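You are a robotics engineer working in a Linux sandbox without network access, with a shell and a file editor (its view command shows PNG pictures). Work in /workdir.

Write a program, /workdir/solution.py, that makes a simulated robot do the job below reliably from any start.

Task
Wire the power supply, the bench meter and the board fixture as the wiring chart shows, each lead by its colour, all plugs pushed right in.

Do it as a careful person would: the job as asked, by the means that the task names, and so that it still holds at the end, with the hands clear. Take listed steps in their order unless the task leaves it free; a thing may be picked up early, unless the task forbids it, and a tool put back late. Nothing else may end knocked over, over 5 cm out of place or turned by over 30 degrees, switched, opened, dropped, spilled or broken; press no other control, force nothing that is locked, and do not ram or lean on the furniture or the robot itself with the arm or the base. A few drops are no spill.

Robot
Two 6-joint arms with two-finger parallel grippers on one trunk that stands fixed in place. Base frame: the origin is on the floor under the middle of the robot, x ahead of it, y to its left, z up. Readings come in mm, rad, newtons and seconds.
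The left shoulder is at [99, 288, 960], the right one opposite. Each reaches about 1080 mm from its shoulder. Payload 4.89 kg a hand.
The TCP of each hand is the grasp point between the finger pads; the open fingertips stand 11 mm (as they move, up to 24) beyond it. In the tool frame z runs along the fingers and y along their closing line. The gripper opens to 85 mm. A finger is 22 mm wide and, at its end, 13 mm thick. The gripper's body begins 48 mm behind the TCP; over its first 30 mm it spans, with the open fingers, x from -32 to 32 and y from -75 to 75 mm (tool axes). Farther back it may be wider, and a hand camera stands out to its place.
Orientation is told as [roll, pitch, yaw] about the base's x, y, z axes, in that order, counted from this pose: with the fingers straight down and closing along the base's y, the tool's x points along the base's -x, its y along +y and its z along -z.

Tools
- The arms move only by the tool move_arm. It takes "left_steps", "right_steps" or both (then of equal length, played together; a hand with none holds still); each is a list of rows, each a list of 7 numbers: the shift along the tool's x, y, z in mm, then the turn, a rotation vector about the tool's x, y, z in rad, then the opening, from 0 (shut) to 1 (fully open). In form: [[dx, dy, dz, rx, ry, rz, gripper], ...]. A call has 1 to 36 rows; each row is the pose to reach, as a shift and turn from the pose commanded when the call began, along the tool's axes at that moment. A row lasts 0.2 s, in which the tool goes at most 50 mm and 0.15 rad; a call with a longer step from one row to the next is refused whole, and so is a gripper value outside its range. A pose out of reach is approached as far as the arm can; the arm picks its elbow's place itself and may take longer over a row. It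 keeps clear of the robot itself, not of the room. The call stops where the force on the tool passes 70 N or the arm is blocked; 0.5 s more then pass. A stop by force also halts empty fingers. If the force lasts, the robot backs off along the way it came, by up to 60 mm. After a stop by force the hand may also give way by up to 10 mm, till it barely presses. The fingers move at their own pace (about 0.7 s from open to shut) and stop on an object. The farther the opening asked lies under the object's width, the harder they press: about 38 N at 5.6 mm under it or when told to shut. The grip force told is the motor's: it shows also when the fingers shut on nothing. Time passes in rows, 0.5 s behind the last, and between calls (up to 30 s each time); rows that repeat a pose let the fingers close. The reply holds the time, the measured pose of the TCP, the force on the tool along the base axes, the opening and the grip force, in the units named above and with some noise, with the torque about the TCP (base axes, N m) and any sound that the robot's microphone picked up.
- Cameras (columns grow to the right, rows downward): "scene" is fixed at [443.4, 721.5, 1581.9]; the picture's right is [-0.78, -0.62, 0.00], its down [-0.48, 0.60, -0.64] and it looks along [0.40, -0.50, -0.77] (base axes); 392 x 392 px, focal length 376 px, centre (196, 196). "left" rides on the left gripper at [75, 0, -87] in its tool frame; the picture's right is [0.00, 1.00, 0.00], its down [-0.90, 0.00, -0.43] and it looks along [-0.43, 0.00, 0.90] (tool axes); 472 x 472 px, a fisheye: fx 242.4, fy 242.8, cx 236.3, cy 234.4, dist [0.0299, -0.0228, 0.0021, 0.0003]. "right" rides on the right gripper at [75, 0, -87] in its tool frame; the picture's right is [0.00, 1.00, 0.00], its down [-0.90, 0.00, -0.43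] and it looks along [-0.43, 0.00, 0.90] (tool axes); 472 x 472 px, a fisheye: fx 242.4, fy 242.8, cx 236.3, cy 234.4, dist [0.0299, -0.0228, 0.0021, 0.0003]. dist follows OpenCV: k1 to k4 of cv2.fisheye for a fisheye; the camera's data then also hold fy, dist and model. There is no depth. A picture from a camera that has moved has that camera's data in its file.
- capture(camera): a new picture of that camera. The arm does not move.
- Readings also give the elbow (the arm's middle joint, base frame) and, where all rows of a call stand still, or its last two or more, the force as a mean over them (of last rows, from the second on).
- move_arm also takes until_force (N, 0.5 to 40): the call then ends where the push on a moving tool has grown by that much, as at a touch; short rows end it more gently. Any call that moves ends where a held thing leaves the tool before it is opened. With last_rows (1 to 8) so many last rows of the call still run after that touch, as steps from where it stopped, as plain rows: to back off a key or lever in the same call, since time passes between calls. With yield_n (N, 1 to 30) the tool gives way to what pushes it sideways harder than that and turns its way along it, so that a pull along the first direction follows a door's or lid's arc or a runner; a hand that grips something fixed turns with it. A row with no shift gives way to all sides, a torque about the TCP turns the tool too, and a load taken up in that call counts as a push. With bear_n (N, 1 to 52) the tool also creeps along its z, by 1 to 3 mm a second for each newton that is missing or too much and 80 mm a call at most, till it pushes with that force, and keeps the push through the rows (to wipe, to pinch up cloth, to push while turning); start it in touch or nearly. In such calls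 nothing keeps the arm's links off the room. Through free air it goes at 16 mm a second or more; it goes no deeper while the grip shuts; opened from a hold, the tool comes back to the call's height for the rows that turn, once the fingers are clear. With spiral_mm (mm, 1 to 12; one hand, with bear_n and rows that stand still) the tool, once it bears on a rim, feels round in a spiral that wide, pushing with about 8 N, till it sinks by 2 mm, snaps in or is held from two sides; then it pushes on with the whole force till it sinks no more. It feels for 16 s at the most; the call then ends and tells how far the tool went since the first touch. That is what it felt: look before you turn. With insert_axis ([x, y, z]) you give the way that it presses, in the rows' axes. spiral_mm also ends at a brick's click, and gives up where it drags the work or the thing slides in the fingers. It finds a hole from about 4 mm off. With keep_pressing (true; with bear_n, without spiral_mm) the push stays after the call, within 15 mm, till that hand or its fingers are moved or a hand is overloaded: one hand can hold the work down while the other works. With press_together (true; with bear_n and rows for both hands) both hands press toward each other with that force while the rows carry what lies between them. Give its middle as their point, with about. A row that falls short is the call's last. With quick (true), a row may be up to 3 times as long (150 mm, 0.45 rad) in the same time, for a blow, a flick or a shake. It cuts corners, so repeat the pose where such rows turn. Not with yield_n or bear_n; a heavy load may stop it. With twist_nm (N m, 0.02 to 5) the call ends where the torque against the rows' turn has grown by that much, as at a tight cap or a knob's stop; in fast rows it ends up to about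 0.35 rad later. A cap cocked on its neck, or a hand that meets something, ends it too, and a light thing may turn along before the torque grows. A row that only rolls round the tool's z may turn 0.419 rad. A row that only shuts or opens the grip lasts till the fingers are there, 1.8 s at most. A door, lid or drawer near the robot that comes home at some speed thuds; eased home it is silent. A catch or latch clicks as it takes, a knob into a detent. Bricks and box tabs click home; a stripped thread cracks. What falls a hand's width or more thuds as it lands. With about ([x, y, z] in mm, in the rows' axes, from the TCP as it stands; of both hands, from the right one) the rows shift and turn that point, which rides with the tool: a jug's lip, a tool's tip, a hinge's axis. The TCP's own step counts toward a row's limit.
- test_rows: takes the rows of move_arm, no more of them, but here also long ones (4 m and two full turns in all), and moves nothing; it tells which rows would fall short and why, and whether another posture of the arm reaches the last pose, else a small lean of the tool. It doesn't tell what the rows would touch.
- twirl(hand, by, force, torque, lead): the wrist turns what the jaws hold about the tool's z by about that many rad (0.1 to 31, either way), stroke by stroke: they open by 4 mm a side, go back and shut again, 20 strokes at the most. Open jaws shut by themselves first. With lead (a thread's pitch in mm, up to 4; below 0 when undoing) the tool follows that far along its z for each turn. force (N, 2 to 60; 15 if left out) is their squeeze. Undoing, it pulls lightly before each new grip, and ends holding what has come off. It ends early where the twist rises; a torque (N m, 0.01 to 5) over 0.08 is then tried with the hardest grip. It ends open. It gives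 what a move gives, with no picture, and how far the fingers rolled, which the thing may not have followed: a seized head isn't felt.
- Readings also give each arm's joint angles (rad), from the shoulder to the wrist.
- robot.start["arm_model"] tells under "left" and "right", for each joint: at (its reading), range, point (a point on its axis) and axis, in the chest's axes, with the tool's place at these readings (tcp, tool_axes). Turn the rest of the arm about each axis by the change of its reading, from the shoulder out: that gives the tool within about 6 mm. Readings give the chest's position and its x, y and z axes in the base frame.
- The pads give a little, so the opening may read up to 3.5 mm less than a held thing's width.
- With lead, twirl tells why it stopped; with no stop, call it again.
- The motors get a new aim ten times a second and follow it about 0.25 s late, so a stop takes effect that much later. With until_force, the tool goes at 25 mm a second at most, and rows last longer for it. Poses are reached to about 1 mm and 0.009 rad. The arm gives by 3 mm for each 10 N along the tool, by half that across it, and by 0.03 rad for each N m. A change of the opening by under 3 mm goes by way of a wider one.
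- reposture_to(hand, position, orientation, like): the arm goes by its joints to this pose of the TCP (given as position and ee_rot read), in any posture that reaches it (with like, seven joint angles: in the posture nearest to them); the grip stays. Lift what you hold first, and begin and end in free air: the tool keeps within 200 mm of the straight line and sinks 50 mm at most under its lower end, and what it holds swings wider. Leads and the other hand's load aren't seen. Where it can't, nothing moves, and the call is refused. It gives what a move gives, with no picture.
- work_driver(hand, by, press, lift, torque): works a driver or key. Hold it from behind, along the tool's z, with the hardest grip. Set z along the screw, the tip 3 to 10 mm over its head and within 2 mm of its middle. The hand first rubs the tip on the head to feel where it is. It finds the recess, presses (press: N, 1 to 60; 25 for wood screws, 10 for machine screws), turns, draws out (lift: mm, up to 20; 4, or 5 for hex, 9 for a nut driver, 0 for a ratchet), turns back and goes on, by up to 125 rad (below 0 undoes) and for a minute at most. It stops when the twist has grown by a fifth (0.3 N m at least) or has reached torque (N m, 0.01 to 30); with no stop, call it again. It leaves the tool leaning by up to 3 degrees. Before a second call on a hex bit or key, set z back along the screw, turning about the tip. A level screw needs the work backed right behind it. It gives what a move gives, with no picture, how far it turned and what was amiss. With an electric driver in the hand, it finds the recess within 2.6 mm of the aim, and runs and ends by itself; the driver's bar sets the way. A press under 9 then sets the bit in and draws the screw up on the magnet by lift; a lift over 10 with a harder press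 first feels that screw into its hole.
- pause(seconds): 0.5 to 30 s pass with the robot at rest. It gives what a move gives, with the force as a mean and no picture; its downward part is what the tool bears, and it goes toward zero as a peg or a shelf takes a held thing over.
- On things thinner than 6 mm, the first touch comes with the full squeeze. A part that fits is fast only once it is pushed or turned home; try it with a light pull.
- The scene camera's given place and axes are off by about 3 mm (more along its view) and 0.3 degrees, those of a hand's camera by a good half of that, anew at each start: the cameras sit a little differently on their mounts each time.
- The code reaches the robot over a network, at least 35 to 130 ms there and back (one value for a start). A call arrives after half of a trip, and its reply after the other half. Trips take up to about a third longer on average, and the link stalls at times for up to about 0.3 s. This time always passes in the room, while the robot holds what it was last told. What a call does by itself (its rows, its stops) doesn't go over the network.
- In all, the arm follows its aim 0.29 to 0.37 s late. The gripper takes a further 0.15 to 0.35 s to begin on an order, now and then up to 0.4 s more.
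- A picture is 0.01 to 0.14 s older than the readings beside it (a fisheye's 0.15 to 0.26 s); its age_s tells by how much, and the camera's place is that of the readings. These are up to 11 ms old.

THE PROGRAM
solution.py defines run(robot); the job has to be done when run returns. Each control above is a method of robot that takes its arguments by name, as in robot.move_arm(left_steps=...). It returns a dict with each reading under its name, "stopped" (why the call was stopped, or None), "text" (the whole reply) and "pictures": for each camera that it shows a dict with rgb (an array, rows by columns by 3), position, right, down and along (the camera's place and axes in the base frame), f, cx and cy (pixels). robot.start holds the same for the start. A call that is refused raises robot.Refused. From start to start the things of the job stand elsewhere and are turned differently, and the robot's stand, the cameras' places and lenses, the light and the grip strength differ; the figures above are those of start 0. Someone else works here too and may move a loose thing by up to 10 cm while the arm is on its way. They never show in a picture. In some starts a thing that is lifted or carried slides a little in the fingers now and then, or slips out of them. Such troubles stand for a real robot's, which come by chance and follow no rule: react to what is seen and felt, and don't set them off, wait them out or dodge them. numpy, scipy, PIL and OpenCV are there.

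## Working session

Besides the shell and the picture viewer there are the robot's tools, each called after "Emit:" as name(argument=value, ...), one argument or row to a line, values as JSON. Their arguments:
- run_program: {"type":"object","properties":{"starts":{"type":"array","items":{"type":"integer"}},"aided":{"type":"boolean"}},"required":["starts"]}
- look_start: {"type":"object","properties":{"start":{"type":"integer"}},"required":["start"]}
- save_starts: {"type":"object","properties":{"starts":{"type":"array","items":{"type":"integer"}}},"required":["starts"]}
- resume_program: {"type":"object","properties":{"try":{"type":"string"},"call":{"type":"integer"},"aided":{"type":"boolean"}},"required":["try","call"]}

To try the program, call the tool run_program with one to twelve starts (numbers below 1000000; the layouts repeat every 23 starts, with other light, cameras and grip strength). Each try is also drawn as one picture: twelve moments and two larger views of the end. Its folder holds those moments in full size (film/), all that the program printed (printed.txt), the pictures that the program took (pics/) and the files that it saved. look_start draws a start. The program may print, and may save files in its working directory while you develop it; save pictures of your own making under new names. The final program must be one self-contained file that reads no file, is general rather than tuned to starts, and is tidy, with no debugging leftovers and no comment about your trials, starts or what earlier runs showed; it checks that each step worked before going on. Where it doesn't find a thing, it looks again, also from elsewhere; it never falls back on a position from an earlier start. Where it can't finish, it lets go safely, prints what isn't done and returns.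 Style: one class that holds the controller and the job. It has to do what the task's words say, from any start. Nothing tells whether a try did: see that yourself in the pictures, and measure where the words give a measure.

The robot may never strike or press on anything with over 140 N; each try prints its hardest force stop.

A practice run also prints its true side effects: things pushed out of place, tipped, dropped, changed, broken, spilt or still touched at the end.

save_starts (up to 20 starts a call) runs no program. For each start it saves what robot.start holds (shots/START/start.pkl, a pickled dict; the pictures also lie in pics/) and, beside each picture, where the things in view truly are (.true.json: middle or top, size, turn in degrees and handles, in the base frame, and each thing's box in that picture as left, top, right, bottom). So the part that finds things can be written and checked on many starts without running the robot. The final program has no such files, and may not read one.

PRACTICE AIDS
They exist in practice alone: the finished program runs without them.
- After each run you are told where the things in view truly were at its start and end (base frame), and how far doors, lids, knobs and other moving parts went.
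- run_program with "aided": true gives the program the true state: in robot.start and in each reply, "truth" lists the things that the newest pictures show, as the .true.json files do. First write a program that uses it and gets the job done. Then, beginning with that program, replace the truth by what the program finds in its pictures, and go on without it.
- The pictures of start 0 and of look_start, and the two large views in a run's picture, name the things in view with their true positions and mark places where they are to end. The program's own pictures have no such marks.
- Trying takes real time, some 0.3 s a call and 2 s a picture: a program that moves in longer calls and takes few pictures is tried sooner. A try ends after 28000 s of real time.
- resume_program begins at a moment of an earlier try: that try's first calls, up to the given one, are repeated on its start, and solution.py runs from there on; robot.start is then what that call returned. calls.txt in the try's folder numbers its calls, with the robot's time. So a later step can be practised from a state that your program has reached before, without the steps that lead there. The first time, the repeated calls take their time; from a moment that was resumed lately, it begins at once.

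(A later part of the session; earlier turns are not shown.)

```bash
cd /workdir; cat solution.py | sed -n 1,560p
```

```text
"""Wires the power supply, the bench meter and the board fixture as the wiring chart shows.

Lengths are in mm and angles in rad; places are in the base frame unless a name says otherwise.
"""
import itertools
from types import SimpleNamespace

import cv2
import numpy as np
from scipy import ndimage
from scipy.optimize import least_squares
from scipy.spatial import KDTree
from scipy.spatial.transform import Rotation

# The robot. The camera's and the pads' places are in the tool frame.
HANDS = ("left", "right")
SIDE = {"left": 1, "right": -1}
FINGERS_DOWN = np.diag([-1.0, 1.0, -1.0])
CAMERA_PLACE = np.array([75.0, 0.0, -87.0])
CAMERA_RADIUS = 35.0
CAMERA_AXES = np.array([[0.0, 1.0, 0.0], [-0.9025, 0.0, -0.4307], [-0.4307, 0.0, 0.9025]])
OPEN_PAD_CORNER = (9.5, 42.4, 10.2)
FULL_GAP = 85.0
FINGER_REACH = 24.0
FINGER_HALF_WIDTH = 11.0
# By height over the fingertips: half the hand's depth, and how far it stands out on each side of the gap.
HAND_PROFILE = np.array([(0, 11, 13), (30, 12, 15), (45, 15, 28), (55, 20, 28), (72, 20, 36), (80, 34, 40)])

# The instruments, each with the colours of its sockets from left to right.
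PANELS = {"power supply": ("green", "red", "black"),
          "bench meter": ("red", "red", "black"),
          "board fixture": ("black", "red", "blue")}
SOCKET_PITCH = 45.0
SOCKET_RADIUS = 9.4
SOCKET_HEIGHT = 40.0
CASE_HALF_WIDTH, CASE_DEPTH, CASE_HEIGHT = 86.0, 115.0, 74.0

# The leads. A plug's place is the middle of its square body, its yaw the way that its pin points.
LEADS = ("red", "black", "yellow")
PLUG_HALF_WIDTH = 6.5
PLUG_HALF_LENGTH = 14.0
PIN_LENGTH = 14.0
BOOT_LENGTH = 12.0
CABLE_LENGTH = 400.0

UP = np.array([0.0, 0.0, 1.0])


# ---------------------------------------------------------------- geometry

def ahead(yaw):
    return np.array([np.cos(yaw), np.sin(yaw), 0.0])


def leftward(yaw):
    return np.array([-np.sin(yaw), np.cos(yaw), 0.0])


def wrapped(angle):
    return (angle + np.pi) % (2 * np.pi) - np.pi


def distance(a, b):
    return float(np.linalg.norm(np.subtract(a, b)))


def tool_axes(yaw, lean):
    """The tool's axes (columns) with the fingers down, leaning toward yaw and closing across it."""
    return Rotation.from_euler("xyz", [0.0, -lean, yaw]).as_matrix() @ FINGERS_DOWN


def socket_place(panel, index):
    return panel.place + leftward(panel.yaw) * SOCKET_PITCH * (1 - index)


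def climb(score, start, step, levels=6):
    """Maximises score, which rates an array of parameter rows, on finer and finer grids."""
    best = np.array(start, float)
    grid = np.array(list(itertools.product(range(-2, 3), repeat=len(best)))) * step
    for level in range(levels):
        trials = best + grid * 0.6 ** level
        scores = score(trials)
        best = trials[scores.argmax()]
    return best, float(scores.max())


# ---------------------------------------------------------------- pictures

def make_view(picture, origin, axes):
    """A white-balanced fisheye picture, taken from origin with axes (rows: right, down, along)."""
    rgb = picture["rgb"].astype(np.float32) + 4
    rows, columns = rgb.shape[:2]
    white = np.median(rgb[rows // 12:rows // 2, columns // 5:-columns // 5].reshape(-1, 3), axis=0)
    return SimpleNamespace(rgb=rgb / white, origin=origin, axes=axes,
                           focal=np.array([picture["f"], picture["fy"]]),
                           centre=np.array([picture["cx"], picture["cy"]]) - 0.5,
                           lens=np.append(np.array(picture["dist"])[::-1], 1.0))


def project(view, points):
    q = (np.asarray(points) - view.origin) @ view.axes.T
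    radius = np.maximum(np.hypot(q[..., 0], q[..., 1]), 1e-9)
    angle = np.arctan2(radius, q[..., 2])
    bent = angle * np.polyval(view.lens, angle ** 2)
    return q[..., :2] * (bent / radius)[..., None] * view.focal + view.centre


def rays(view, pixels):
    q = (np.asarray(pixels, float) - view.centre) / view.focal
    bent = np.maximum(np.hypot(q[..., 0], q[..., 1]), 1e-9)
    angle = bent
    for _ in range(8):
        angle = bent / np.polyval(view.lens, angle ** 2)
    return np.concatenate([q * (np.sin(angle) / bent)[..., None], np.cos(angle)[..., None]], -1) @ view.axes


def sample(image, pixels):
    """The values of a one-channel image at these (column, row) places."""
    return ndimage.map_coordinates(image, [pixels[..., 1], pixels[..., 0]], order=1, mode="nearest")


def rectify(view, corner, across, down, shape):
    """The picture laid on a grid in space, and the pixel that each of its points came from."""
    rows, columns = np.indices(shape)
    pixels = project(view, corner + columns[..., None] * across + rows[..., None] * down).astype(np.float32)
    image = cv2.remap(view.rgb, pixels[..., 0], pixels[..., 1], cv2.INTER_LINEAR)
    return np.maximum(image, 0.01), pixels


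def ground_of(image, span):
    """The image without the dark things that are narrower than span pixels."""
    disc = cv2.getStructuringElement(cv2.MORPH_ELLIPSE, (span, span))
    return cv2.morphologyEx(cv2.GaussianBlur(image, (0, 0), 1.0), cv2.MORPH_CLOSE, disc)


def darkness(rgb, span):
    """How much darker each pixel is than its ground, from 0 to 1. Dark things are narrower than span pixels."""
    shade = rgb[..., :2].max(-1) / ground_of(rgb.min(-1), span)
    return np.clip((0.77 - shade) / 0.22, 0, 1)


def tints(rgb, dark):
    """How much each pixel has of each colour, from 0 to 1. What is dark and has no other colour is black."""
    r, g, b = np.moveaxis(rgb, -1, 0)

    def excess(high, low, least, most):
        return np.clip(((high - low) / (high + low) - least) / (most - least), 0, 1)

    maps = {"red": excess(r, np.maximum(g, b), 0.11, 0.33), "yellow": excess(np.minimum(r, g), b, 0.07, 0.33),
            "green": excess(g, np.maximum(r, b), 0.05, 0.15), "blue": excess(b, np.maximum(r, g), 0.05, 0.17)}
    maps["black"] = dark * (1 - np.max(list(maps.values()), axis=0))
    return maps


def find_camera_place(views):
    """Where the camera really sits on the gripper, from the outline of the open finger pads."""
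    x, y, z = OPEN_PAD_CORNER
    strokes = [((x, y + 1.5, z), (x, y + 6, z)), ((x - 3, y, z), (3 - x, y, z)), ((-x, y, z - 3), (-x, y, z - 28))]
    edges = np.array([np.linspace(a, b, 10) * [1, side, 1] for side in (-1, 1) for a, b in strokes])
    view = SimpleNamespace(**{**vars(views[0]), "origin": CAMERA_PLACE, "axes": CAMERA_AXES})
    image = cv2.GaussianBlur(np.max([np.minimum(v.rgb.mean(-1), 1) for v in views], axis=0), (0, 0), 0.7)
    pixels = project(view, edges)
    normals = (pixels[:, -1] - pixels[:, 0]) @ [[0, -1], [1, 0]]
    pads = project(view, [[0, side * (y + 3), z - 12] for side in (-1, 1) for _ in strokes])
    normals *= (np.sign(((pixels.mean(1) - pads) * normals).sum(1)) / np.linalg.norm(normals, axis=1))[:, None]

    def contrast(shifts, width):
        at = project(view, edges - shifts[:, None, None])
        across = width * normals[:, None]
        return (sample(image, at + across) - sample(image, at - across)).mean((1, 2))

    shift, _ = climb(lambda shifts: contrast(shifts, 3), np.zeros(3), 2.0)
    shift, score = climb(lambda shifts: contrast(shifts, 1), shift, 0.4)
    return CAMERA_PLACE + shift if score > 0.2 else None


def find_panels(view):
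    """The instruments in view, roughly: each shows a level row of three discs in its own colours."""
    discs = {}
    for colour, strength in tints(view.rgb, darkness(view.rgb, 45)).items():
        discs[colour] = []
        enlarged = cv2.resize(strength, None, fx=3, fy=3)
        for least in (0.4, 0.7):
            outlines, _ = cv2.findContours((enlarged > least).astype(np.uint8), cv2.RETR_LIST, cv2.CHAIN_APPROX_NONE)
            for outline in outlines:
                hull = cv2.convexHull(outline)
                m = cv2.moments(hull)
                if 60 < m["m00"] < 15000 and cv2.contourArea(outline) > 0.7 * m["m00"]:
                    ray = rays(view, (np.array([m["m10"], m["m01"]]) / m["m00"] - 1) / 3)
                    if ray[2] < -0.3:
                        discs[colour].append((ray / -ray[2], rays(view, (hull[:, 0] - 1) / 3)))
    panels = {}
    for name, colours in PANELS.items():
        least = 8.0
        for left, right in itertools.product(discs[colours[0]], discs[colours[2]]):
            row = left[0] - right[0]
            drop = 2 * SOCKET_PITCH / max(np.linalg.norm(row), 1e-6)
            if row[1] * drop < 1.6 * SOCKET_PITCH or not 60 < drop < 500:
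                continue
            yaw = np.arctan2(-row[0], row[1])
            for middle in discs[colours[1]]:
                misfit = distance(middle[0], (left[0] + right[0]) / 2) * drop
                if misfit > 4:
                    continue
                for ray, rim in (left, middle, right):
                    on_face = rim * (drop * ray @ ahead(yaw) / (rim @ ahead(yaw)))[:, None]
                    misfit += np.abs(np.linalg.norm(on_face - drop * ray, axis=1) - SOCKET_RADIUS).mean()
                if misfit < least:
                    least = misfit
                    panels[name] = SimpleNamespace(place=view.origin + drop * middle[0], yaw=yaw)
    return panels


def in_a_row(panels):
    """Whether these are all the instruments, standing side by side."""
    places = sorted((panel.place for panel in panels.values()), key=lambda place: place[1])
    steps = np.diff(places, axis=0) if len(places) == len(PANELS) else np.zeros((1, 3))
    return bool(np.all(steps[:, 1] > 1.9 * CASE_HALF_WIDTH) and np.all(np.abs(steps[:, [0, 2]]) < [70, 30]))


def find_disc(view, place, yaw):
    """The pixel at the middle of the socket's disc near this place, or None."""
    angles = np.linspace(0, 2 * np.pi, 48, endpoint=False)
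    circle = np.column_stack([np.cos(angles), np.sin(angles), np.ones(len(angles))])
    face = np.array([leftward(yaw), UP])
    radii = np.arange(SOCKET_RADIUS - 3.4, SOCKET_RADIUS + 3.2, 0.25)
    paleness = view.rgb.min(-1)
    for _ in range(4):
        spokes = place + (circle[:, :2] @ face)[:, None] * radii[:, None]
        rise = np.maximum(np.diff(sample(paleness, project(view, spokes))), 0) ** 2 + 1e-9
        rim = rise @ (radii[1:] - 0.125) / rise.sum(1)
        fit = least_squares(lambda v: circle @ v - rim, [0, 0, SOCKET_RADIUS], loss="cauchy", f_scale=0.4)
        place = place + fit.x[:2] @ face
    if np.mean(np.abs(fit.fun) < 0.7) > 0.75 and abs(fit.x[2] - SOCKET_RADIUS) < 1:
        return project(view, place)
    return None


def fit_panel(view, panel):
    """The panel's exact place from a close view, or None."""
    pixels = [find_disc(view, socket_place(panel, index), panel.yaw) for index in range(3)]
    if any(pixel is None for pixel in pixels):
        return None

    def misses(v):
        trial = SimpleNamespace(place=v[:3], yaw=v[3])
        return (project(view, [socket_place(trial, index) for index in range(3)]) - pixels).ravel()

    fit = least_squares(misses, [*panel.place, panel.yaw])
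    return SimpleNamespace(place=fit.x[:3], yaw=fit.x[3]) if np.abs(fit.fun).max() < 1.5 else None


def read_chart(view, middle, yaw):
    """The two sockets (instrument, index) of each lead, or None, from a chart standing about at middle.

    The chart draws all sockets as a row of rings in their colours; a lead's ends fill their rings.
    """
    shape = (260, 760)
    image, _ = rectify(view, middle + leftward(yaw) * shape[1] / 2 + UP * shape[0] / 2, -leftward(yaw), -UP, shape)
    image = image / ground_of(image, 41)
    ink = 1 - cv2.GaussianBlur(image.min(-1), (0, 0), 0.8)
    angles = np.linspace(0, 2 * np.pi, 16, endpoint=False)
    circle = np.column_stack([np.cos(angles), np.sin(angles)])
    maps = tints(image, darkness(image, 41))
    rings = [colour for colours in PANELS.values() for colour in colours]
    ends = []
    for colour in (rings[0], rings[-1]):
        spread = cv2.GaussianBlur(maps[colour], (0, 0), 7)
        peaks = (spread == ndimage.maximum_filter(spread, 25)) & (spread > 0.15)
        ends.append(np.argwhere(peaks)[:, ::-1])
    for first, last in itertools.product(*ends):
        span = last - first
        if span[0] < 200 or abs(span[1]) > 0.2 * span[0]:
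            continue
        unit = span[0] / 340
        line = first + np.linspace(-0.02, 1.02, 360)[:, None] * span
        inked = np.sort(sample(ink, line[:, None] + 7 * unit * circle), axis=1)[:, :8].mean(1)
        inked = ndimage.gaussian_filter1d(inked, 1.5)
        found = np.flatnonzero((inked == ndimage.maximum_filter1d(inked, 45)) & (inked > 0.2))
        if len(found) != len(rings):
            continue
        wiring = {colour: [] for colour in LEADS}
        sockets = [(name, index) for name in PANELS for index in range(3)]
        for socket, ring, at in zip(sockets, rings, line[found]):
            if sample(ink, at + unit * circle).mean() > 0.35:
                fill = {colour: sample(maps[colour], at + unit * circle).mean() for colour in LEADS}
                wiring[max(fill, key=fill.get)].append(socket)
            elif sample(maps[ring], at + 8 * unit * circle).mean() < 0.2:
                break
        else:
            if all(len(pair) == 2 for pair in wiring.values()):
                return wiring
    return None


def case_corners(panel):
    return np.array([panel.place + ahead(panel.yaw) * x + leftward(panel.yaw) * y + UP * (z - SOCKET_HEIGHT)
                     for x in (-2, CASE_DEPTH) for y in (-CASE_HALF_WIDTH - 2, CASE_HALF_WIDTH + 2)
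                     for z in (0, CASE_HEIGHT + 12)])


def make_plan(view, middle, half_size, panels=()):
    """The picture laid on the level plane through middle, at 1 mm a pixel, as maps of the leads' colours."""
    corner = middle - [*half_size, 0]
    shape = (2 * half_size[1], 2 * half_size[0])
    image, pixels = rectify(view, corner, np.array([1.0, 0, 0]), np.array([0, 1.0, 0]), shape)
    off_axis = np.linalg.norm((pixels - view.centre) / view.focal, axis=-1)
    above_fingers = pixels[..., 1] < view.centre[1] + 0.06 * view.focal[1]
    seen = ((off_axis < 0.94) & above_fingers).astype(np.uint8)
    for pair in itertools.pairwise(sorted(panels, key=lambda panel: panel.place[1])):
        sight = np.vstack([case_corners(panel) for panel in pair]) - view.origin
        shadow = view.origin + sight * ((middle[2] - view.origin[2]) / np.minimum(sight[:, 2], -10))[:, None]
        cv2.fillConvexPoly(seen, cv2.convexHull((shadow - corner)[:, :2].astype(np.int32)), 0)
    image[seen == 0] = 1.0
    dark = darkness(image, 41)
    maps = tints(image, dark)
    points = {colour: corner + np.argwhere(cv2.GaussianBlur(maps[colour], (0, 0), 1) > 0.55) @ [[0, 1, 0], [1, 0, 0]]
              for colour in LEADS}
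    return SimpleNamespace(corner=corner, eye=view.origin, seen=seen, dark=dark, maps=maps, points=points,
                           leads=np.max([maps[colour] for colour in LEADS], axis=0))


def plug_outline():
    """Points round a plug seen from above, by part: x, y, outward x, outward y, half height."""
    w, l = PLUG_HALF_WIDTH, PLUG_HALF_LENGTH
    return {"left": [(x, w, 0, 1, 5.5) for x in np.linspace(2 - l, l - 2, 9)],
            "right": [(x, -w, 0, -1, 5.5) for x in np.linspace(2 - l, l - 2, 9)],
            "front": [(l, y, 1, 0, 5.5) for y in (-4.5, -3.7, -3, 3, 3.7, 4.5)],
            "back": [(-l, y, -1, 0, 5.5) for y in (-5.5, -5, 5, 5.5)],
            "boot": [(-l - s, side * (4.2 - s / 8), 0, side, 1.5) for s in (7, 9, 11) for side in (-1, 1)]}


def plug_contrast(plan, strength, poses, margin):
    """By part of the outline, this map's strength just inside and just outside of plugs at poses (x, y, yaw)."""
    slant = (poses[0, :2] - plan.eye[:2]) / (plan.eye[2] - plan.corner[2])
    turn = np.exp(1j * poses[:, 2:])
    origin = (poses[:, :2] - plan.corner[:2]) @ [[1], [1j]]
    slant = complex(*slant)
    parts = {}
    for name, points in plug_outline().items():
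        x, y, nx, ny, height = np.array(points).T
        normal = turn * (nx + 1j * ny)
        edge = origin + turn * (x + 1j * y) + height * slant * np.sign((normal * np.conj(slant)).real)
        parts[name] = [sample(strength, np.stack([at.real, at.imag], -1)).mean(1)
                       for at in (edge - margin * normal, edge + margin * normal)]
    return parts


def plug_likeness(plan, colour, poses):
    """How well plugs fit at these poses, from 0 to 1. Other leads may hide a part of them."""
    own, leads = (plug_contrast(plan, strength, poses, 2.5) for strength in (plan.maps[colour], plan.leads))
    steps = np.array([0.2 * own[name][0] + 0.8 * leads[name][0] - own[name][1]
                      for name in ("left", "right", "front", "boot")])
    return (0.6 * steps.mean(0) + 0.4 * steps.min(0)) * np.minimum((own["left"][0] + own["right"][0]) / 1.5, 1)


def fit_plug(plan, colour, pose):
    """The plug that fits best near pose (x, y, yaw)."""
    def sharpness(poses):
        parts = plug_contrast(plan, plan.maps[colour], poses, 1.2)
        return sum(inside - outside for inside, outside in parts.values())

    pose, _ = climb(lambda poses: plug_likeness(plan, colour, poses), pose, [1.5, 1.5, 0.07], 3)
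    pose, _ = climb(sharpness, pose, [0.6, 0.6, 0.03], 5)
    return SimpleNamespace(colour=colour, place=np.array([*pose[:2], plan.corner[2]]), yaw=wrapped(pose[2]),
                           score=float(plug_likeness(plan, colour, pose[None])[0]))


def find_plugs(plan, colour):
    """The plugs of this colour that lie in the plan, the surest first."""
    bulk = cv2.GaussianBlur(plan.maps[colour], (0, 0), 5)
    peaks = np.argwhere((bulk == ndimage.maximum_filter(bulk, 15)) & (bulk > 0.45))
    trials = np.array([(along * np.cos(yaw) - aside * np.sin(yaw), along * np.sin(yaw) + aside * np.cos(yaw), yaw)
                       for yaw in np.arange(36) * np.pi / 18 for along in range(-9, 19, 3) for aside in (-2, 0, 2)])
    found = []
    for row, column in sorted(peaks, key=lambda at: -bulk[tuple(at)])[:20]:
        poses = trials + [plan.corner[0] + column, plan.corner[1] + row, 0]
        scores = plug_likeness(plan, colour, poses)
        if scores.max() > 0.25:
            found.append(fit_plug(plan, colour, poses[scores.argmax()]))
    return distinct([plug for plug in found if plug.score > 0.35])


def distinct(plugs):
    """The plugs, the surest first, without second sightings of the same one."""
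    kept = []
    for plug in sorted(plugs, key=lambda p: -p.score):
        if all(other.colour != plug.colour or distance(other.place, plug.place) > 12 for other in kept):
            kept.append(plug)
    return kept


def plug_stickout(plan, colour, seat, yaw):
    """How far the plug in a socket stands out from its seat, or None where there is no plug."""
    outs = np.arange(-3, PIN_LENGTH + 2, 0.5)
    poses = np.array([[*(seat - out * ahead(yaw) + aside * leftward(yaw))[:2], yaw]
                      for out in outs for aside in np.arange(-2, 2.1, 0.5)])
    parts = plug_contrast(plan, plan.maps[colour], poses, 1.2)
    steps = {name: inside - outside for name, (inside, outside) in parts.items()}
    scores = (2 * steps["back"] + steps["boot"] + steps["left"] + steps["right"]) / 5
    best = scores.argmax()
    return float((seat[:2] - poses[best, :2]) @ ahead(yaw)[:2]) if scores[best] > 0.25 else None


def trace_cable(plan, plug):
    """The first stretch of a plug's cable, as places with the yaw that leads along it to the plug."""
    points = plan.points[plug.colour]
    place, yaw = plug.place - (PLUG_HALF_LENGTH + BOOT_LENGTH) * ahead(plug.yaw), plug.yaw
    trail = []
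    for _ in range(16):
        place = place - 8 * ahead(yaw)
        near = points[np.linalg.norm(points - place, axis=1) < 6]
        if len(near) > 12:
            aside = (near.mean(0) - place) @ leftward(yaw)
            place, yaw = place + aside * leftward(yaw), yaw - 0.8 * np.arctan(aside / 8)
            trail.append(SimpleNamespace(place=place, yaw=yaw))
    return trail


def find_crossings(plan):
    """The pairs (upper, lower) of leads that cross: seen from above, the upper cable cuts the lower one in two."""
    pieces, near = {}, {}
    for colour in LEADS:
        strength = plan.dark if colour == "black" else plan.maps[colour] * (1 - plan.dark)
        labels, _ = ndimage.label(cv2.GaussianBlur(strength, (0, 0), 0.7) > 0.5)
        pieces[colour] = labels * (np.bincount(labels.ravel())[labels] > 150)
        near[colour] = ndimage.binary_dilation(pieces[colour], iterations=7)
    crossings = set()
    for pair in itertools.permutations(LEADS, 2):
        meetings, count = ndimage.label(near[pair[0]] & near[pair[1]])
        for meeting in range(1, count + 1):
            upper, lower = (len(set(pieces[colour][meetings == meeting]) - {0}) for colour in pair)
            if lower > upper > 0:
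                crossings.add(pair)
    return crossings


def clutter_at(plan, colour, place, yaw, gap):
    """The area of the things that open fingers would come down on here, or catch besides their own lead."""
    area = 0
    for other, points in plan.points.items():
        along, aside = np.abs((points - place) @ ahead(yaw)), np.abs((points - place) @ leftward(yaw))
        covered = (along < FINGER_HALF_WIDTH + 4) & (aside < gap / 2 + HAND_PROFILE[0, 2] + 2)
        area += np.count_nonzero(covered & ((aside > gap / 2 - 1) | (other != colour)))
    return area


# ---------------------------------------------------------------- the job

class Wirer:
    """Moves the two arms, and wires the instruments with them."""

    LEANS = np.radians([10, 20])
    MOST_YAW = np.radians(135)
    APPROACH_GAP = 22.0
    CARRY_HEIGHT = 55.0
    TRAVEL_HEIGHT = 150.0
    LANE = 100.0  # how far before the instruments a plug is carried
    SPAN = 340.0  # how far a plug can be taken from the other one of its lead without dragging it
    MOST_DEPTH = 225.0  # a plug that lies farther before the instruments may be dragged off the bench
    PUSH = 25.0
    MOST_STICKOUT = 3.0
    MOST_MOVES = 40

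    def __init__(self, robot):
        self.robot = robot
        self.state = robot.start
        self.gap = {hand: FULL_GAP for hand in HANDS}
        self.camera_place = {hand: CAMERA_PLACE for hand in HANDS}
        chest = np.array(self.state["chest position"])
        self.shoulder = {hand: chest + self.state["arm_model"][hand]["point"][0] for hand in HANDS}
        self.panels = {}
        self.middle, self.yaw, self.bench = None, 0.0, None
        self.wiring = None
        self.order = []
        self.filled = {}
        self.tried = set()
        self.loose = {colour: [] for colour in LEADS}
        self.cables = {}
        self.crossings = set()
        self.misses = []
        self.cleared = []
        self.hold = None

    # ------------------------------------------------------------ controller

    def pose(self, hand):
        turn = Rotation.from_euler("xyz", self.state[f"{hand}_ee_rot"]).as_matrix()
        return np.array(self.state[f"{hand}_position"]), turn @ FINGERS_DOWN

    def move_hands(self, goals, pace=40.0, **options):
        """Takes hands straight to their (place, axes), at pace mm a row. False if the move was stopped."""
        while True:
            ways = {}
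            for hand, (place, axes) in goals.items():
                here, facing = self.pose(hand)
                ways[hand] = np.append(facing.T @ (place - here), Rotation.from_matrix(facing.T @ axes).as_rotvec())
            count = max(int(max(np.linalg.norm(way[:3]) / pace, np.linalg.norm(way[3:]) / 0.13)) + 1
                        for way in ways.values())
            steps = {f"{hand}_steps": [[*(way * row / count).tolist(), self.gap[hand] / FULL_GAP]
                                       for row in range(1, min(count, 36) + 1)] for hand, way in ways.items()}
            self.state = self.robot.move_arm(**steps, **options)
            if self.state["stopped"] or count <= 36:
                return not self.state["stopped"]

    def move(self, hand, place, axes, pace=40.0, **options):
        return self.move_hands({hand: (place, axes)}, pace, **options)

    def hold_still(self, hand, rows, **options):
        steps = [[0.0] * 6 + [self.gap[hand] / FULL_GAP]] * rows
        self.state = self.robot.move_arm(**{f"{hand}_steps": steps}, **options)

    def grip(self, hand, gap):
        """Works the fingers and gives the gap that they reach."""
        self.gap[hand] = gap
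        self.hold_still(hand, 2)
        return self.state[f"{hand}_finger_gap"]

    def settle(self):
        self.state = self.robot.pause(seconds=0.5)

    def look(self, hand):
        """A view from the hand's camera. Its place is the mean of two noisy readings."""
        self.settle()
        picture = self.robot.capture(camera=hand)["pictures"][hand]
        place, axes = self.pose(hand)
        origin = place + axes @ self.camera_place[hand]
        told_origin = picture["position"] + axes @ (self.camera_place[hand] - CAMERA_PLACE)
        told_axes = np.array([picture["right"], picture["down"], picture["along"]])
        return make_view(picture, (origin + told_origin) / 2, (CAMERA_AXES @ axes.T + told_axes) / 2)

    def reaches(self, hand, place, axes):
        """Whether the arm takes this pose with its elbow still bent."""
        wrist = place - 242 * axes[:, 2] - self.shoulder[hand]
        outward = np.sqrt(max(wrist[0] ** 2 + wrist[1] ** 2 - 133 ** 2, 0))
        return outward > 250 and np.hypot(outward - 100, wrist[2]) < 800

    def rest_pose(self, hand):
        return self.shoulder[hand] + [470, 130 * SIDE[hand], 110], tool_axes(0, 0)

    def make_room(self, hand):
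        """Takes the other hand out of this one's way."""
        other = HANDS[hand == "left"]
        if distance(self.pose(other)[0], self.rest_pose(other)[0]) > 20:
            self.move(other, *self.rest_pose(other))

    # ------------------------------------------------------------ survey

    def calibrate(self, hand, views):
        place = find_camera_place(views)
        if place is not None:
            self.camera_place[hand] = place
        return place is not None

    def find_instruments(self):
        """Finds the instruments roughly, and where the cameras sit on the hands."""
        views = {hand: [] for hand in HANDS}
        ranges = {}
        for forward, aside, up, lean in ((630, 70, 60, 0.0), (600, 70, 60, 0.3), (620, 190, 20, 0.3),
                                         (620, -50, 20, 0.3), (660, 130, -10, 0.1), (660, 10, -10, 0.1),
```

```bash
cd /workdir; sed -n 560,1060p solution.py
```

```text
                                         (620, -50, 20, 0.3), (660, 130, -10, 0.1), (660, 10, -10, 0.1),
                                         (560, 300, 20, 0.4), (560, -160, 20, 0.4)):
            self.move_hands({hand: (self.shoulder[hand] * [1, 0, 1] + [forward, aside + 220 * SIDE[hand], up],
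                                    tool_axes(0, lean)) for hand in HANDS})
            for hand in HANDS:
                view = self.look(hand)
                views[hand].append(view)
                for name, panel in find_panels(view).items():
                    if distance(panel.place, view.origin) < ranges.get(name, np.inf):
                        ranges[name], self.panels[name] = distance(panel.place, view.origin), panel
            if lean and in_a_row(self.panels) and all(self.calibrate(hand, views[hand]) for hand in HANDS):
                break
        return in_a_row(self.panels)

    def measure_panel(self, name):
        """Finds an instrument's sockets exactly, from close by."""
        for back, up, aside in ((70, 75, 0), (60, 90, 20), (90, 110, -20), (100, 70, 0)):
            panel = self.panels[name]
            place = panel.place - back * ahead(panel.yaw) + up * UP + aside * leftward(panel.yaw)
            axes = tool_axes(panel.yaw, np.radians(25))
            hand = "left" if self.reaches("left", place, axes) else "right"
            self.make_room(hand)
            self.move(hand, place, axes)
            view = self.look(hand)
            exact = fit_panel(view, find_panels(view).get(name, panel))
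            if exact and distance(exact.place, panel.place) < 60:
                self.panels[name] = exact
                return True
        return False

    def find_wiring(self):
        for forward, up, aside, lean in ((0, 220, 0, 62), (20, 240, 70, 65), (20, 240, -70, 65), (-80, 260, 0, 55)):
            place = self.middle + forward * ahead(self.yaw) + up * UP + aside * leftward(self.yaw)
            hand = "left" if place[1] > 0 else "right"
            self.make_room(hand)
            self.move(hand, place, tool_axes(self.yaw, np.radians(lean)))
            self.wiring = read_chart(self.look(hand), self.middle + 265 * ahead(self.yaw) + 150 * UP, self.yaw)
            if self.wiring:
                return True
        return False

    def survey(self):
        if not self.find_instruments():
            return False
        if not all(self.measure_panel(name) for name in sorted(PANELS, key=lambda n: self.panels[n].place[1])):
            return False
        self.middle = np.mean([panel.place for panel in self.panels.values()], axis=0)
        self.yaw = np.mean([panel.yaw for panel in self.panels.values()])
        self.bench = self.middle[2] - SOCKET_HEIGHT
        return self.find_wiring()

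    def spot(self, depth, aside, height=PLUG_HALF_WIDTH):
        """The place that far before the instruments, to the left of their middle and over the bench."""
        return self.middle - depth * ahead(self.yaw) + aside * leftward(self.yaw) + (height - SOCKET_HEIGHT) * UP

    def depth(self, place):
        return (self.middle - place) @ ahead(self.yaw)

    def aside(self, place):
        return (place - self.middle) @ leftward(self.yaw)

    def seat(self, socket):
        """The place of a plug that is right in this socket."""
        place = socket_place(self.panels[socket[0]], socket[1])
        return self.spot(self.depth(place) + PLUG_HALF_LENGTH, self.aside(place), SOCKET_HEIGHT)

    def open_sockets(self, colour):
        return sorted((socket for socket in self.wiring[colour] if socket not in self.filled),
                      key=lambda socket: self.aside(self.seat(socket)))

    def plan_of(self, view, middle, half_size):
        return make_plan(view, np.array([*middle[:2], self.bench + PLUG_HALF_WIDTH]), half_size, self.panels.values())

    def loose_plugs(self, plan, colour):
        """The plugs of this colour in the plan, without those that stick in sockets."""
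        sights = [self.seat(socket) - plan.eye for socket in self.wiring[colour] if socket in self.filled]
        images = [plan.eye + sight * (plan.corner[2] - plan.eye[2]) / sight[2] for sight in sights]
        return [plug for plug in find_plugs(plan, colour) if all(distance(plug.place, at) > 25 for at in images)]

    def misses_at(self, plug):
        return sum(miss.colour == plug.colour and distance(miss.place, plug.place) < 20 for miss in self.misses)

    def scan(self):
        """Finds the loose plugs and the cables, looking from further places while a plug is missing."""
        def trust(plug):
            return plug.score - 0.1 * self.misses_at(plug)

        wanted = self.unwired()
        plugs = []
        for depth, aside in ((80, 200), (170, 150), (60, 370), (170, 330)):
            self.move_hands({hand: (self.spot(depth, aside * SIDE[hand], 250), tool_axes(self.yaw, 0.05))
                             for hand in HANDS})
            plans = []
            for hand in HANDS:
                view = self.look(hand)
                plans.append(self.plan_of(view, view.origin + [40, 40 * SIDE[hand], 0], (230, 320)))
            if not plugs:
                self.cables = {colour: np.vstack([plan.points[colour] for plan in plans]) for colour in LEADS}
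                self.crossings = set().union(*map(find_crossings, plans))
            plugs = distinct(plugs + [plug for plan in plans for colour in wanted
                                      for plug in self.loose_plugs(plan, colour)])
            for colour in LEADS:
                likely = [plug for plug in plugs if plug.colour == colour and trust(plug) > 0.5]
                self.loose[colour] = sorted(likely, key=trust, reverse=True)[:len(self.open_sockets(colour))]
            if sum(trust(plug) > 0.6 for plug in self.loose[wanted[0]]) == len(self.open_sockets(wanted[0])):
                return

    # ------------------------------------------------------------ planning

    def other_end(self, plug):
        """The place of the other plug of this one's lead, or None."""
        ends = [self.seat(socket) for socket in self.wiring[plug.colour] if socket in self.filled]
        ends += [other.place for other in self.loose[plug.colour] if other is not plug]
        return ends[0] if ends else None

    def arch_distance(self, places, colours):
        """How far plugs at these places lie outside the arches that these leads make once they are wired."""
        distances = np.full(np.shape(places)[:-1], np.inf)
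        for colour in colours:
            right, left = sorted(self.aside(self.seat(socket)) for socket in self.wiring[colour])
            reach = 65 + (CABLE_LENGTH - (left - right)) / 2
            beside = np.abs(self.aside(places) - (left + right) / 2) - (left - right) / 2
            distances = np.minimum(distances, np.maximum(beside, self.depth(places) - reach))
        return distances

    def free_spots(self, plug, aim):
        """Places to lay the plug down, the best first: near aim, and clear of cables now and later."""
        spots = np.array([self.spot(depth, aside) for depth in range(105, 211, 15) for aside in range(-440, 441, 10)])
        costs = np.linalg.norm(spots - aim, axis=1)
        earlier = self.order[:self.order.index(plug.colour)]
        costs += 5 * np.maximum(45 - self.arch_distance(spots, earlier), 0)
        cables = [points for colour, points in self.cables.items() if colour != plug.colour]
        end = self.other_end(plug)
        if end is not None:
            own = self.cables[plug.colour]
            cables.append(own[np.linalg.norm(own - end, axis=1) < np.linalg.norm(own - plug.place, axis=1)])
            if len(self.open_sockets(plug.colour)) == 1:
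                costs += 8 * np.maximum(np.linalg.norm(spots - end, axis=1) - self.SPAN, 0)
            costs += 150 * ((self.aside(spots) > self.aside(end)) != (self.aside(plug.place) > self.aside(end)))
        room, _ = KDTree(np.vstack(cables)).query(spots[:, None] + np.outer([-25, 0, 15], ahead(self.yaw)))
        costs += 8 * np.maximum(38 - room.min(1), 0)
        return spots[costs.argsort()]

    def untangling_moves(self):
        """Moves that take a lead back off one that it lies across. Moving the lower one would hook them together."""
        covered = [lower for _, lower in self.crossings]
        for upper, lower in sorted(self.crossings, key=lambda pair: (pair[0] in covered, pair)):
            asides = {colour: np.array([self.aside(plug.place) for plug in self.loose[colour]])
                      for colour in (upper, lower)}
            if not self.filled and len(asides[upper]) == len(asides[lower]) == 2:
                side = np.sign(asides[upper].sum() - asides[lower].sum())
                plug = self.loose[upper][np.argmin(side * asides[upper])]
                edge = np.max(side * asides[lower])
                if side * self.aside(plug.place) < edge + 30:
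                    yield plug, self.spot(self.depth(plug.place), side * (edge + 70))

    def clearing_moves(self):
        """Moves that take a plug out of the place where an earlier lead is to hang."""
        unwired = self.unwired()
        for index, colour in enumerate(unwired):
            plugs = sorted(self.loose[colour], key=lambda plug: -abs(self.aside(plug.place)))
            for plug in plugs:
                if self.arch_distance(plug.place, unwired[:index]) < 28:
                    yield plug, self.spot(self.depth(plug.place), np.copysign(290, self.aside(plugs[0].place)))

    def wiring_move(self, colour):
        """The next move of this lead. One that lies far from its sockets is walked there, plug by plug."""
        left = leftward(self.yaw) + sum(leftward(plug.yaw) for plug in self.loose[colour]) / 2
        plugs = sorted(self.loose[colour], key=lambda plug: plug.place @ left)
        sockets = self.open_sockets(colour)
        if len(plugs) == 1:
            socket = min(sockets, key=lambda socket: distance(self.seat(socket), plugs[0].place))
            return plugs[0], self.seat(socket), socket

        moves = [(plug, self.seat(socket), socket) for plug, socket in zip(plugs, sockets)]
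        trailing, leading = sorted(moves, key=lambda move: distance(move[1], self.other_end(move[0])))
        if self.depth(trailing[0].place) > self.MOST_DEPTH and not self.misses_at(trailing[0]):
            return trailing[0], self.spot(150, self.aside(trailing[0].place)), None
        if distance(leading[1], trailing[0].place) < self.SPAN:
            return leading
        side = np.sign(self.aside(leading[1]) - self.aside(trailing[1]))
        halt = self.free_spots(leading[0], self.spot(180, self.aside(trailing[1]) + 45 * side))[0]
        if side * (self.aside(halt) - self.aside(leading[0].place)) > 60:
            return leading[0], halt, None
        return trailing

    def next_move(self):
        """The plug to take next, where it is to go, and the socket there if it is to be plugged in; or None."""
        for plug, aim in itertools.chain(self.untangling_moves(), self.clearing_moves()):
            if self.cleared.count(plug.colour) < 4:
                self.cleared.append(plug.colour)
                return plug, aim, None
        return next((self.wiring_move(colour) for colour in self.unwired() if self.loose[colour]), None)

    def new_hold(self, hand, lean):
        """A grip from above on a lying plug. Its offset is the plug's place in the tool frame."""
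        tips = UP * (1.5 + FINGER_HALF_WIDTH * np.sin(lean) - PLUG_HALF_WIDTH) - 2 * ahead(0)
        offset = np.array([0, 0, FINGER_REACH]) - tool_axes(0, lean).T @ tips
        return SimpleNamespace(hand=hand, lean=lean, offset=offset, entry=0, on_cable=False, backward=False)

    def hand_pose(self, hold, place, yaw):
        """The pose of the hand that puts what it holds at this place and yaw."""
        axes = tool_axes(yaw, hold.lean)
        return place - axes @ hold.offset, axes

    def can_hold(self, hold, place, yaw):
        return self.reaches(hold.hand, *self.hand_pose(hold, place, yaw))

    def hand_for(self, stations):
        """The hand that can hold a plug at the first of these (place, yaw), and at the others if either can."""
        def merit(hand):
            holds = [self.new_hold(hand, lean) for lean in self.LEANS]
            reached = [[self.can_hold(hold, *station) for station in stations] for hold in holds]
            return max(reached), reached[0], -distance(stations[0][0], self.shoulder[hand])

        return max(HANDS, key=merit)

    def obstacles(self):
        """Points on the instruments' cases, and on and under the plugs that stick in them."""
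        case = itertools.product(np.linspace(0, CASE_DEPTH, 13), np.linspace(-1, 1, 23) * CASE_HALF_WIDTH,
                                 np.linspace(0, CASE_HEIGHT, 8) - SOCKET_HEIGHT)
        plug = itertools.product(range(-34, 15, 6), (-6, 6), (-35, -20, -6, 6))
        axes = np.array([ahead(self.yaw), leftward(self.yaw), UP])
        case, plug = np.array(list(case)) @ axes, np.array(list(plug)) @ axes
        return np.vstack([panel.place + case for panel in self.panels.values()]
                         + [self.seat(socket) + plug for socket in self.filled])

    def fits(self, obstacles, place, axes):
        """Whether the hand, open for a plug, and its camera keep off the obstacles in this pose."""
        points = (obstacles - place) @ axes
        x, y, z = points.T
        depth, width = (np.interp(FINGER_REACH - z, HAND_PROFILE[:, 0], HAND_PROFILE[:, k]) for k in (1, 2))
        at_hand = (np.abs(x) < depth + 3) & (np.abs(y) < self.APPROACH_GAP / 2 + width + 3)
        return not np.any(at_hand | (np.linalg.norm(points - CAMERA_PLACE, axis=1) < CAMERA_RADIUS))

    def choose_hold(self, hand, plug, plan, aim):
        """The best way to take the plug, or None.

        Where a cable lies in the way, the fingers come down before or behind the plug and slide along it, which
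        pushes that cable off. A plug that points the wrong way is gripped backward, to be turned. Where the plug
        itself can't be gripped, it is towed by its own cable.
        """
        penalty = 45 * self.misses_at(plug)
        ways = [(plug.place, plug.yaw, entry, False, False, 0.6 * abs(entry + 2) + penalty)
                for entry in (0, -12, 12, -24, 24, -36, 36, -48)]
        ways += [(plug.place, plug.yaw + np.pi, 0, False, True, 50 + penalty)]
        ways += [(point.place, point.yaw + turn + backward * np.pi, 0, True, backward,
                  80 + 2 * index + 20 * abs(turn) + 20 * backward)
                 for index, point in enumerate(trace_cable(plan, plug)) if index
                 for turn in (0, -0.6, 0.6) for backward in (False, True)]
        obstacles = self.obstacles()
        best, least = None, np.inf
        for (place, yaw, entry, on_cable, backward, cost), lean in itertools.product(ways, self.LEANS):
            hold = self.new_hold(hand, lean)
            vars(hold).update(place=place, yaw=wrapped(yaw), entry=entry, on_cable=on_cable, backward=backward)
            most_yaw = 0.7 * self.MOST_YAW if on_cable or backward else self.MOST_YAW
            landing = place + entry * ahead(yaw)
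            cost += 50 * lean + 30 * (not self.can_hold(hold, aim, self.yaw))
            cost += clutter_at(plan, plug.colour, landing - 2 * ahead(yaw), yaw, self.APPROACH_GAP)
            if cost < least and abs(wrapped(yaw - self.yaw)) < most_yaw and all(
                    self.can_hold(hold, at, yaw) and self.fits(obstacles, *self.hand_pose(hold, at, yaw))
                    for at in (landing, place)):
                best, least = hold, cost
        return best

    # ------------------------------------------------------------ handling

    def look_at_plug(self, hand, plug):
        """Finds the plug anew from straight above. Gives it with the plan round it, or None."""
        hold = self.new_hold(hand, self.LEANS[0])
        for _ in range(3):
            yaw = self.yaw + np.clip(wrapped(plug.yaw - self.yaw), -1.2, 1.2)
            over = [plug.place + forward * ahead(yaw) + 105 * UP for forward in (65, 35, 5, -25)]
            place = next((at for at in over if self.can_hold(hold, at, yaw)), over[-1])
            self.move(hand, *self.hand_pose(hold, place, yaw))
            plan = self.plan_of(self.look(hand), plug.place, (160, 160))
            found = [other for other in self.loose_plugs(plan, plug.colour) if other.score > 0.45]
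            nearest = min(found, key=lambda other: distance(other.place, plug.place) - 60 * other.score, default=None)
            if nearest is None or distance(nearest.place, plug.place) > 40:
                return None
            if distance(nearest.place, plug.place) < 15:
                return nearest, plan
            plug = nearest
        return None

    def holding(self, hold):
        gap = self.state[f"{hold.hand}_finger_gap"]
        return 0.8 < gap < 6 if hold.on_cable else abs(gap - 2 * PLUG_HALF_WIDTH) < 1.3

    def pick(self, hold):
        hand = hold.hand
        place, axes = self.hand_pose(hold, hold.place, hold.yaw)
        landing = place + hold.entry * ahead(hold.yaw)
        self.move(hand, landing + 90 * UP, axes)
        self.move(hand, landing + 45 * UP, axes)
        if not self.move(hand, landing + 6 * UP, axes, 5, until_force=6):
            return False
        if not self.move(hand, landing, axes, 2, until_force=5):
            lift = np.clip((self.pose(hand)[0] - landing)[2], 0, 4) + 0.5
            place = place + lift * UP
            hold.offset -= axes.T @ UP * lift
        if hold.entry:
            self.move(hand, place, axes, 4, until_force=7)
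        self.grip(hand, 0)
        return self.holding(hold)

    def lead_through(self, hold, stops, pace=15.0):
        """Takes what the hand holds through these (place, yaw). False where it snags or slips out."""
        return all(self.move(hold.hand, *self.hand_pose(hold, *stop), pace, until_force=6) and self.holding(hold)
                   for stop in stops)

    def lift(self, hold):
        """Draws the plug out from under what may lie on its pin, and lifts it clear of the instruments."""
        start = hold.place + 3 * UP
        if hold.entry <= 0 and not hold.on_cable and not hold.backward:
            start = start + (hold.entry - 15) * ahead(hold.yaw)
        depths = sorted({self.depth(start), max(self.depth(start), self.LANE)})
        places = [start] + [self.spot(depth, self.aside(start), self.CARRY_HEIGHT) for depth in depths]
        return self.lead_through(hold, [(place, hold.yaw) for place in places])

    def carry(self, hold, place, yaw):
        """Takes the lifted plug to over this place, or to the lane before it."""
        over = self.spot(max(self.depth(place), self.LANE), self.aside(place), self.CARRY_HEIGHT)
        return self.lead_through(hold, [(over, yaw)])

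    def lay_aside(self, hold, plug, aim):
        """Carries the plug to over a free spot near aim, pointing at the instruments as far as the wrist allows."""
        yaw = self.yaw + hold.backward * np.copysign(self.MOST_YAW, hold.yaw - self.yaw)
        self.carry(hold, max(self.free_spots(plug, aim), key=lambda spot: self.can_hold(hold, spot, yaw)), yaw)

    def let_go(self):
        """Lowers what the working hand still holds till it lies on the bench, opens, and rises."""
        hold, self.hold = self.hold, None
        if not hold:
            return
        place, axes = self.pose(hold.hand)
        drop = (place + axes @ hold.offset)[2] - self.bench - PLUG_HALF_WIDTH - 1
        if self.gap[hold.hand] == 0:
            if drop > 1 and self.state[f"{hold.hand}_finger_gap"] > 0.8:
                self.move(hold.hand, place - drop * UP, axes, 5, until_force=4)
            self.grip(hold.hand, self.APPROACH_GAP)
            place, _ = self.pose(hold.hand)
        place = place + 40 * UP - 5 * axes[:, 2]
        self.move(hold.hand, place, axes, 15)
        self.move(hold.hand, self.spot(self.depth(place) + 15, self.aside(place), self.TRAVEL_HEIGHT), axes)

    def push(self, hold, socket):
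        """Feels for the hole and presses the plug in. True once it has snapped in or its pin is well in the hole."""
        axis = self.pose(hold.hand)[1].T @ ahead(self.yaw)
        spiral = 9 if socket in self.tried else 5
        self.tried.add(socket)
        self.hold_still(hold.hand, 3, bear_n=self.PUSH, spiral_mm=spiral, insert_axis=axis.tolist())
        place, axes = self.pose(hold.hand)
        short = self.depth(place + axes @ hold.offset) - self.depth(self.seat(socket))
        return "snap" in self.state["text"] or (self.holding(hold) and -2 < short < PIN_LENGTH - 6)

    def insert(self, hold, socket):
        """Puts the plug into the socket. Where that fails, it is drawn back, to be laid down and gripped anew."""
        def before(gap):
            return self.seat(socket) - (PIN_LENGTH + gap) * ahead(self.yaw), self.yaw

        if self.lead_through(hold, [before(25)], 8):
            self.lead_through(hold, [before(5)], 4)
            if self.holding(hold) and self.push(hold, socket):
                return True
            self.move(hold.hand, *self.hand_pose(hold, *before(25)), 5)
        self.lead_through(hold, [before(self.LANE - PIN_LENGTH - PLUG_HALF_LENGTH)])
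        return False

    def stickout(self, hold, socket, colour):
        """Looks at the socket, twice if need be: how far its plug stands out, or None."""
        seat = self.seat(socket)
        for up in (60, 80):
            self.move(hold.hand, *self.hand_pose(hold, seat + up * UP, self.yaw))
            out = plug_stickout(make_plan(self.look(hold.hand), seat, (80, 60)), colour, seat, self.yaw)
            if out is not None:
                return out
        return None

    def secure(self, hold, socket, colour):
        """Sees whether the socket's plug is right in, and presses it home where it stands out."""
        seat = self.seat(socket)
        out = self.stickout(hold, socket, colour)
        for limit in (self.MOST_STICKOUT - 1, self.MOST_STICKOUT, self.MOST_STICKOUT, self.MOST_STICKOUT):
            if out is None or out < limit:
                break
            place, axes = self.hand_pose(hold, seat - out * ahead(self.yaw), self.yaw)
            self.move(hold.hand, place + 30 * UP, axes)
            self.move(hold.hand, place, axes, 5, until_force=6)
            self.grip(hold.hand, 0)
            if self.holding(hold):
                self.move(hold.hand, *self.hand_pose(hold, seat + 5 * ahead(self.yaw), self.yaw), 1,
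                          until_force=self.PUSH)
            self.grip(hold.hand, self.APPROACH_GAP)
            out = self.stickout(hold, socket, colour)
        if out is None:
            self.filled.pop(socket, None)
        else:
            self.filled[socket] = out

    # ------------------------------------------------------------ the job

    def take(self, plug, aim):
        """Grips the plug with the hand that suits its way to aim. Gives the hold, or None."""
        yaw = self.yaw + np.clip(wrapped(plug.yaw - self.yaw), -self.MOST_YAW, self.MOST_YAW)
        hand = self.hand_for([(plug.place, yaw), (aim, self.yaw)])
        self.gap[hand] = self.APPROACH_GAP
        self.make_room(hand)
        sighting = self.look_at_plug(hand, plug)
        self.hold = sighting and self.choose_hold(hand, *sighting, aim)
        if self.hold and self.pick(self.hold):
            return self.hold
        self.misses.append(plug)
        return None

    def move_plug(self, plug, aim, socket):
        """Takes the plug to its socket. Without one, or where that fails, lays it on a free spot."""
        hold = self.take(plug, aim)
        if not hold:
            return
        if not self.lift(hold):
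            self.misses.append(plug)
            return
        if hold.on_cable:
            pull = np.copysign(70, self.aside(hold.place) - self.aside(plug.place))
            aim = self.spot(200, self.aside(hold.place) + pull)
        elif hold.backward:
            aim = self.spot(170, self.aside(hold.place))
        elif socket:
            if not self.can_hold(hold, aim, self.yaw):
                aim = self.spot(170, self.aside(aim))
            elif not self.carry(hold, aim, self.yaw):
                aim = plug.place
            elif not self.insert(hold, socket):
                aim = self.spot(170, self.aside(aim))
            else:
                self.grip(hold.hand, self.APPROACH_GAP)
                self.secure(hold, socket, plug.colour)
                return
        if self.holding(hold):
            self.lay_aside(hold, plug, aim)

    def check_all(self):
        """Looks at every socket again, as a later lead may have pulled on an earlier one."""
        sockets = {socket: colour for colour in LEADS for socket in self.wiring[colour]}
        for socket in sorted(sockets, key=lambda socket: self.aside(self.seat(socket))):
            seat = self.seat(socket)
            hand = self.hand_for([(seat, self.yaw)])
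            self.gap[hand] = self.APPROACH_GAP
            self.make_room(hand)
            holds = [self.new_hold(hand, lean) for lean in self.LEANS]
            self.secure(max(holds, key=lambda hold: self.can_hold(hold, seat, self.yaw)), socket, sockets[socket])

    def unwired(self):
        return [colour for colour in self.order if self.open_sockets(colour)]

    def wire(self):
        """Wires the leads, the one with the widest and flattest arch first."""
        self.order = sorted(LEADS, key=lambda colour: -distance(*map(self.seat, self.wiring[colour])))
        fruitless = 0
        for _ in range(self.MOST_MOVES):
            self.scan()
            move = self.next_move()
            if move:
                self.move_plug(*move)
                self.let_go()
            else:
                fruitless += 1
                self.misses.clear()
            if not move or not self.unwired():
                self.check_all()
            if not self.unwired() or fruitless == 3:
                return

    def report(self):
        if not self.wiring:
            print("Not done: the instruments or the wiring chart were not found.")
            return
        missing = [f"the {colour} plug is not right in socket {index + 1} of the {name}"
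                   for colour in LEADS for name, index in self.wiring[colour]
                   if self.filled.get((name, index), np.inf) >= self.MOST_STICKOUT]
        print("Not done: " + "; ".join(missing) + "." if missing else "Done: all six plugs are right in.")

    def run(self):
        try:
            if self.survey():
                self.wire()
        except self.robot.Refused as refusal:
            print("The robot refused a move:", refusal)
            self.let_go()
        self.move_hands({hand: self.rest_pose(hand) for hand in HANDS})
        self.report()


def run(robot):
    Wirer(robot).run()
```

```bash
cd /workdir; cut -c1-130 runs/018_start238/calls.txt | head -30; ls runs/018_start238/pics | wc -l; ls runs/018_start238/film
```

```text
1 1.6 s move_arm
2 2.7 s pause
3 2.8 s capture
4 4.1 s pause
5 4.2 s capture
6 5.7 s move_arm
7 6.7 s pause
8 6.8 s capture
9 8.1 s pause
10 8.1 s capture
11 11.2 s move_arm
12 14.0 s move_arm
13 15.1 s pause
14 15.2 s capture
15 18.0 s move_arm
16 19.0 s pause
17 19.1 s capture
18 21.2 s move_arm
19 22.3 s pause
20 22.4 s capture
21 25.5 s move_arm
22 26.6 s pause
23 26.6 s capture
24 30.7 s move_arm
25 31.8 s pause
26 31.8 s capture
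27 33.1 s pause
28 33.1 s capture
29 37.5 s move_arm
30 40.0 s move_arm
230
00_0s.png
01_38s.png
02_64s.png
03_100s.png
04_127s.png
05_181s.png
06_227s.png
07_319s.png
08_404s.png
09_558s.png
10_654s.png
11_731s.png
```

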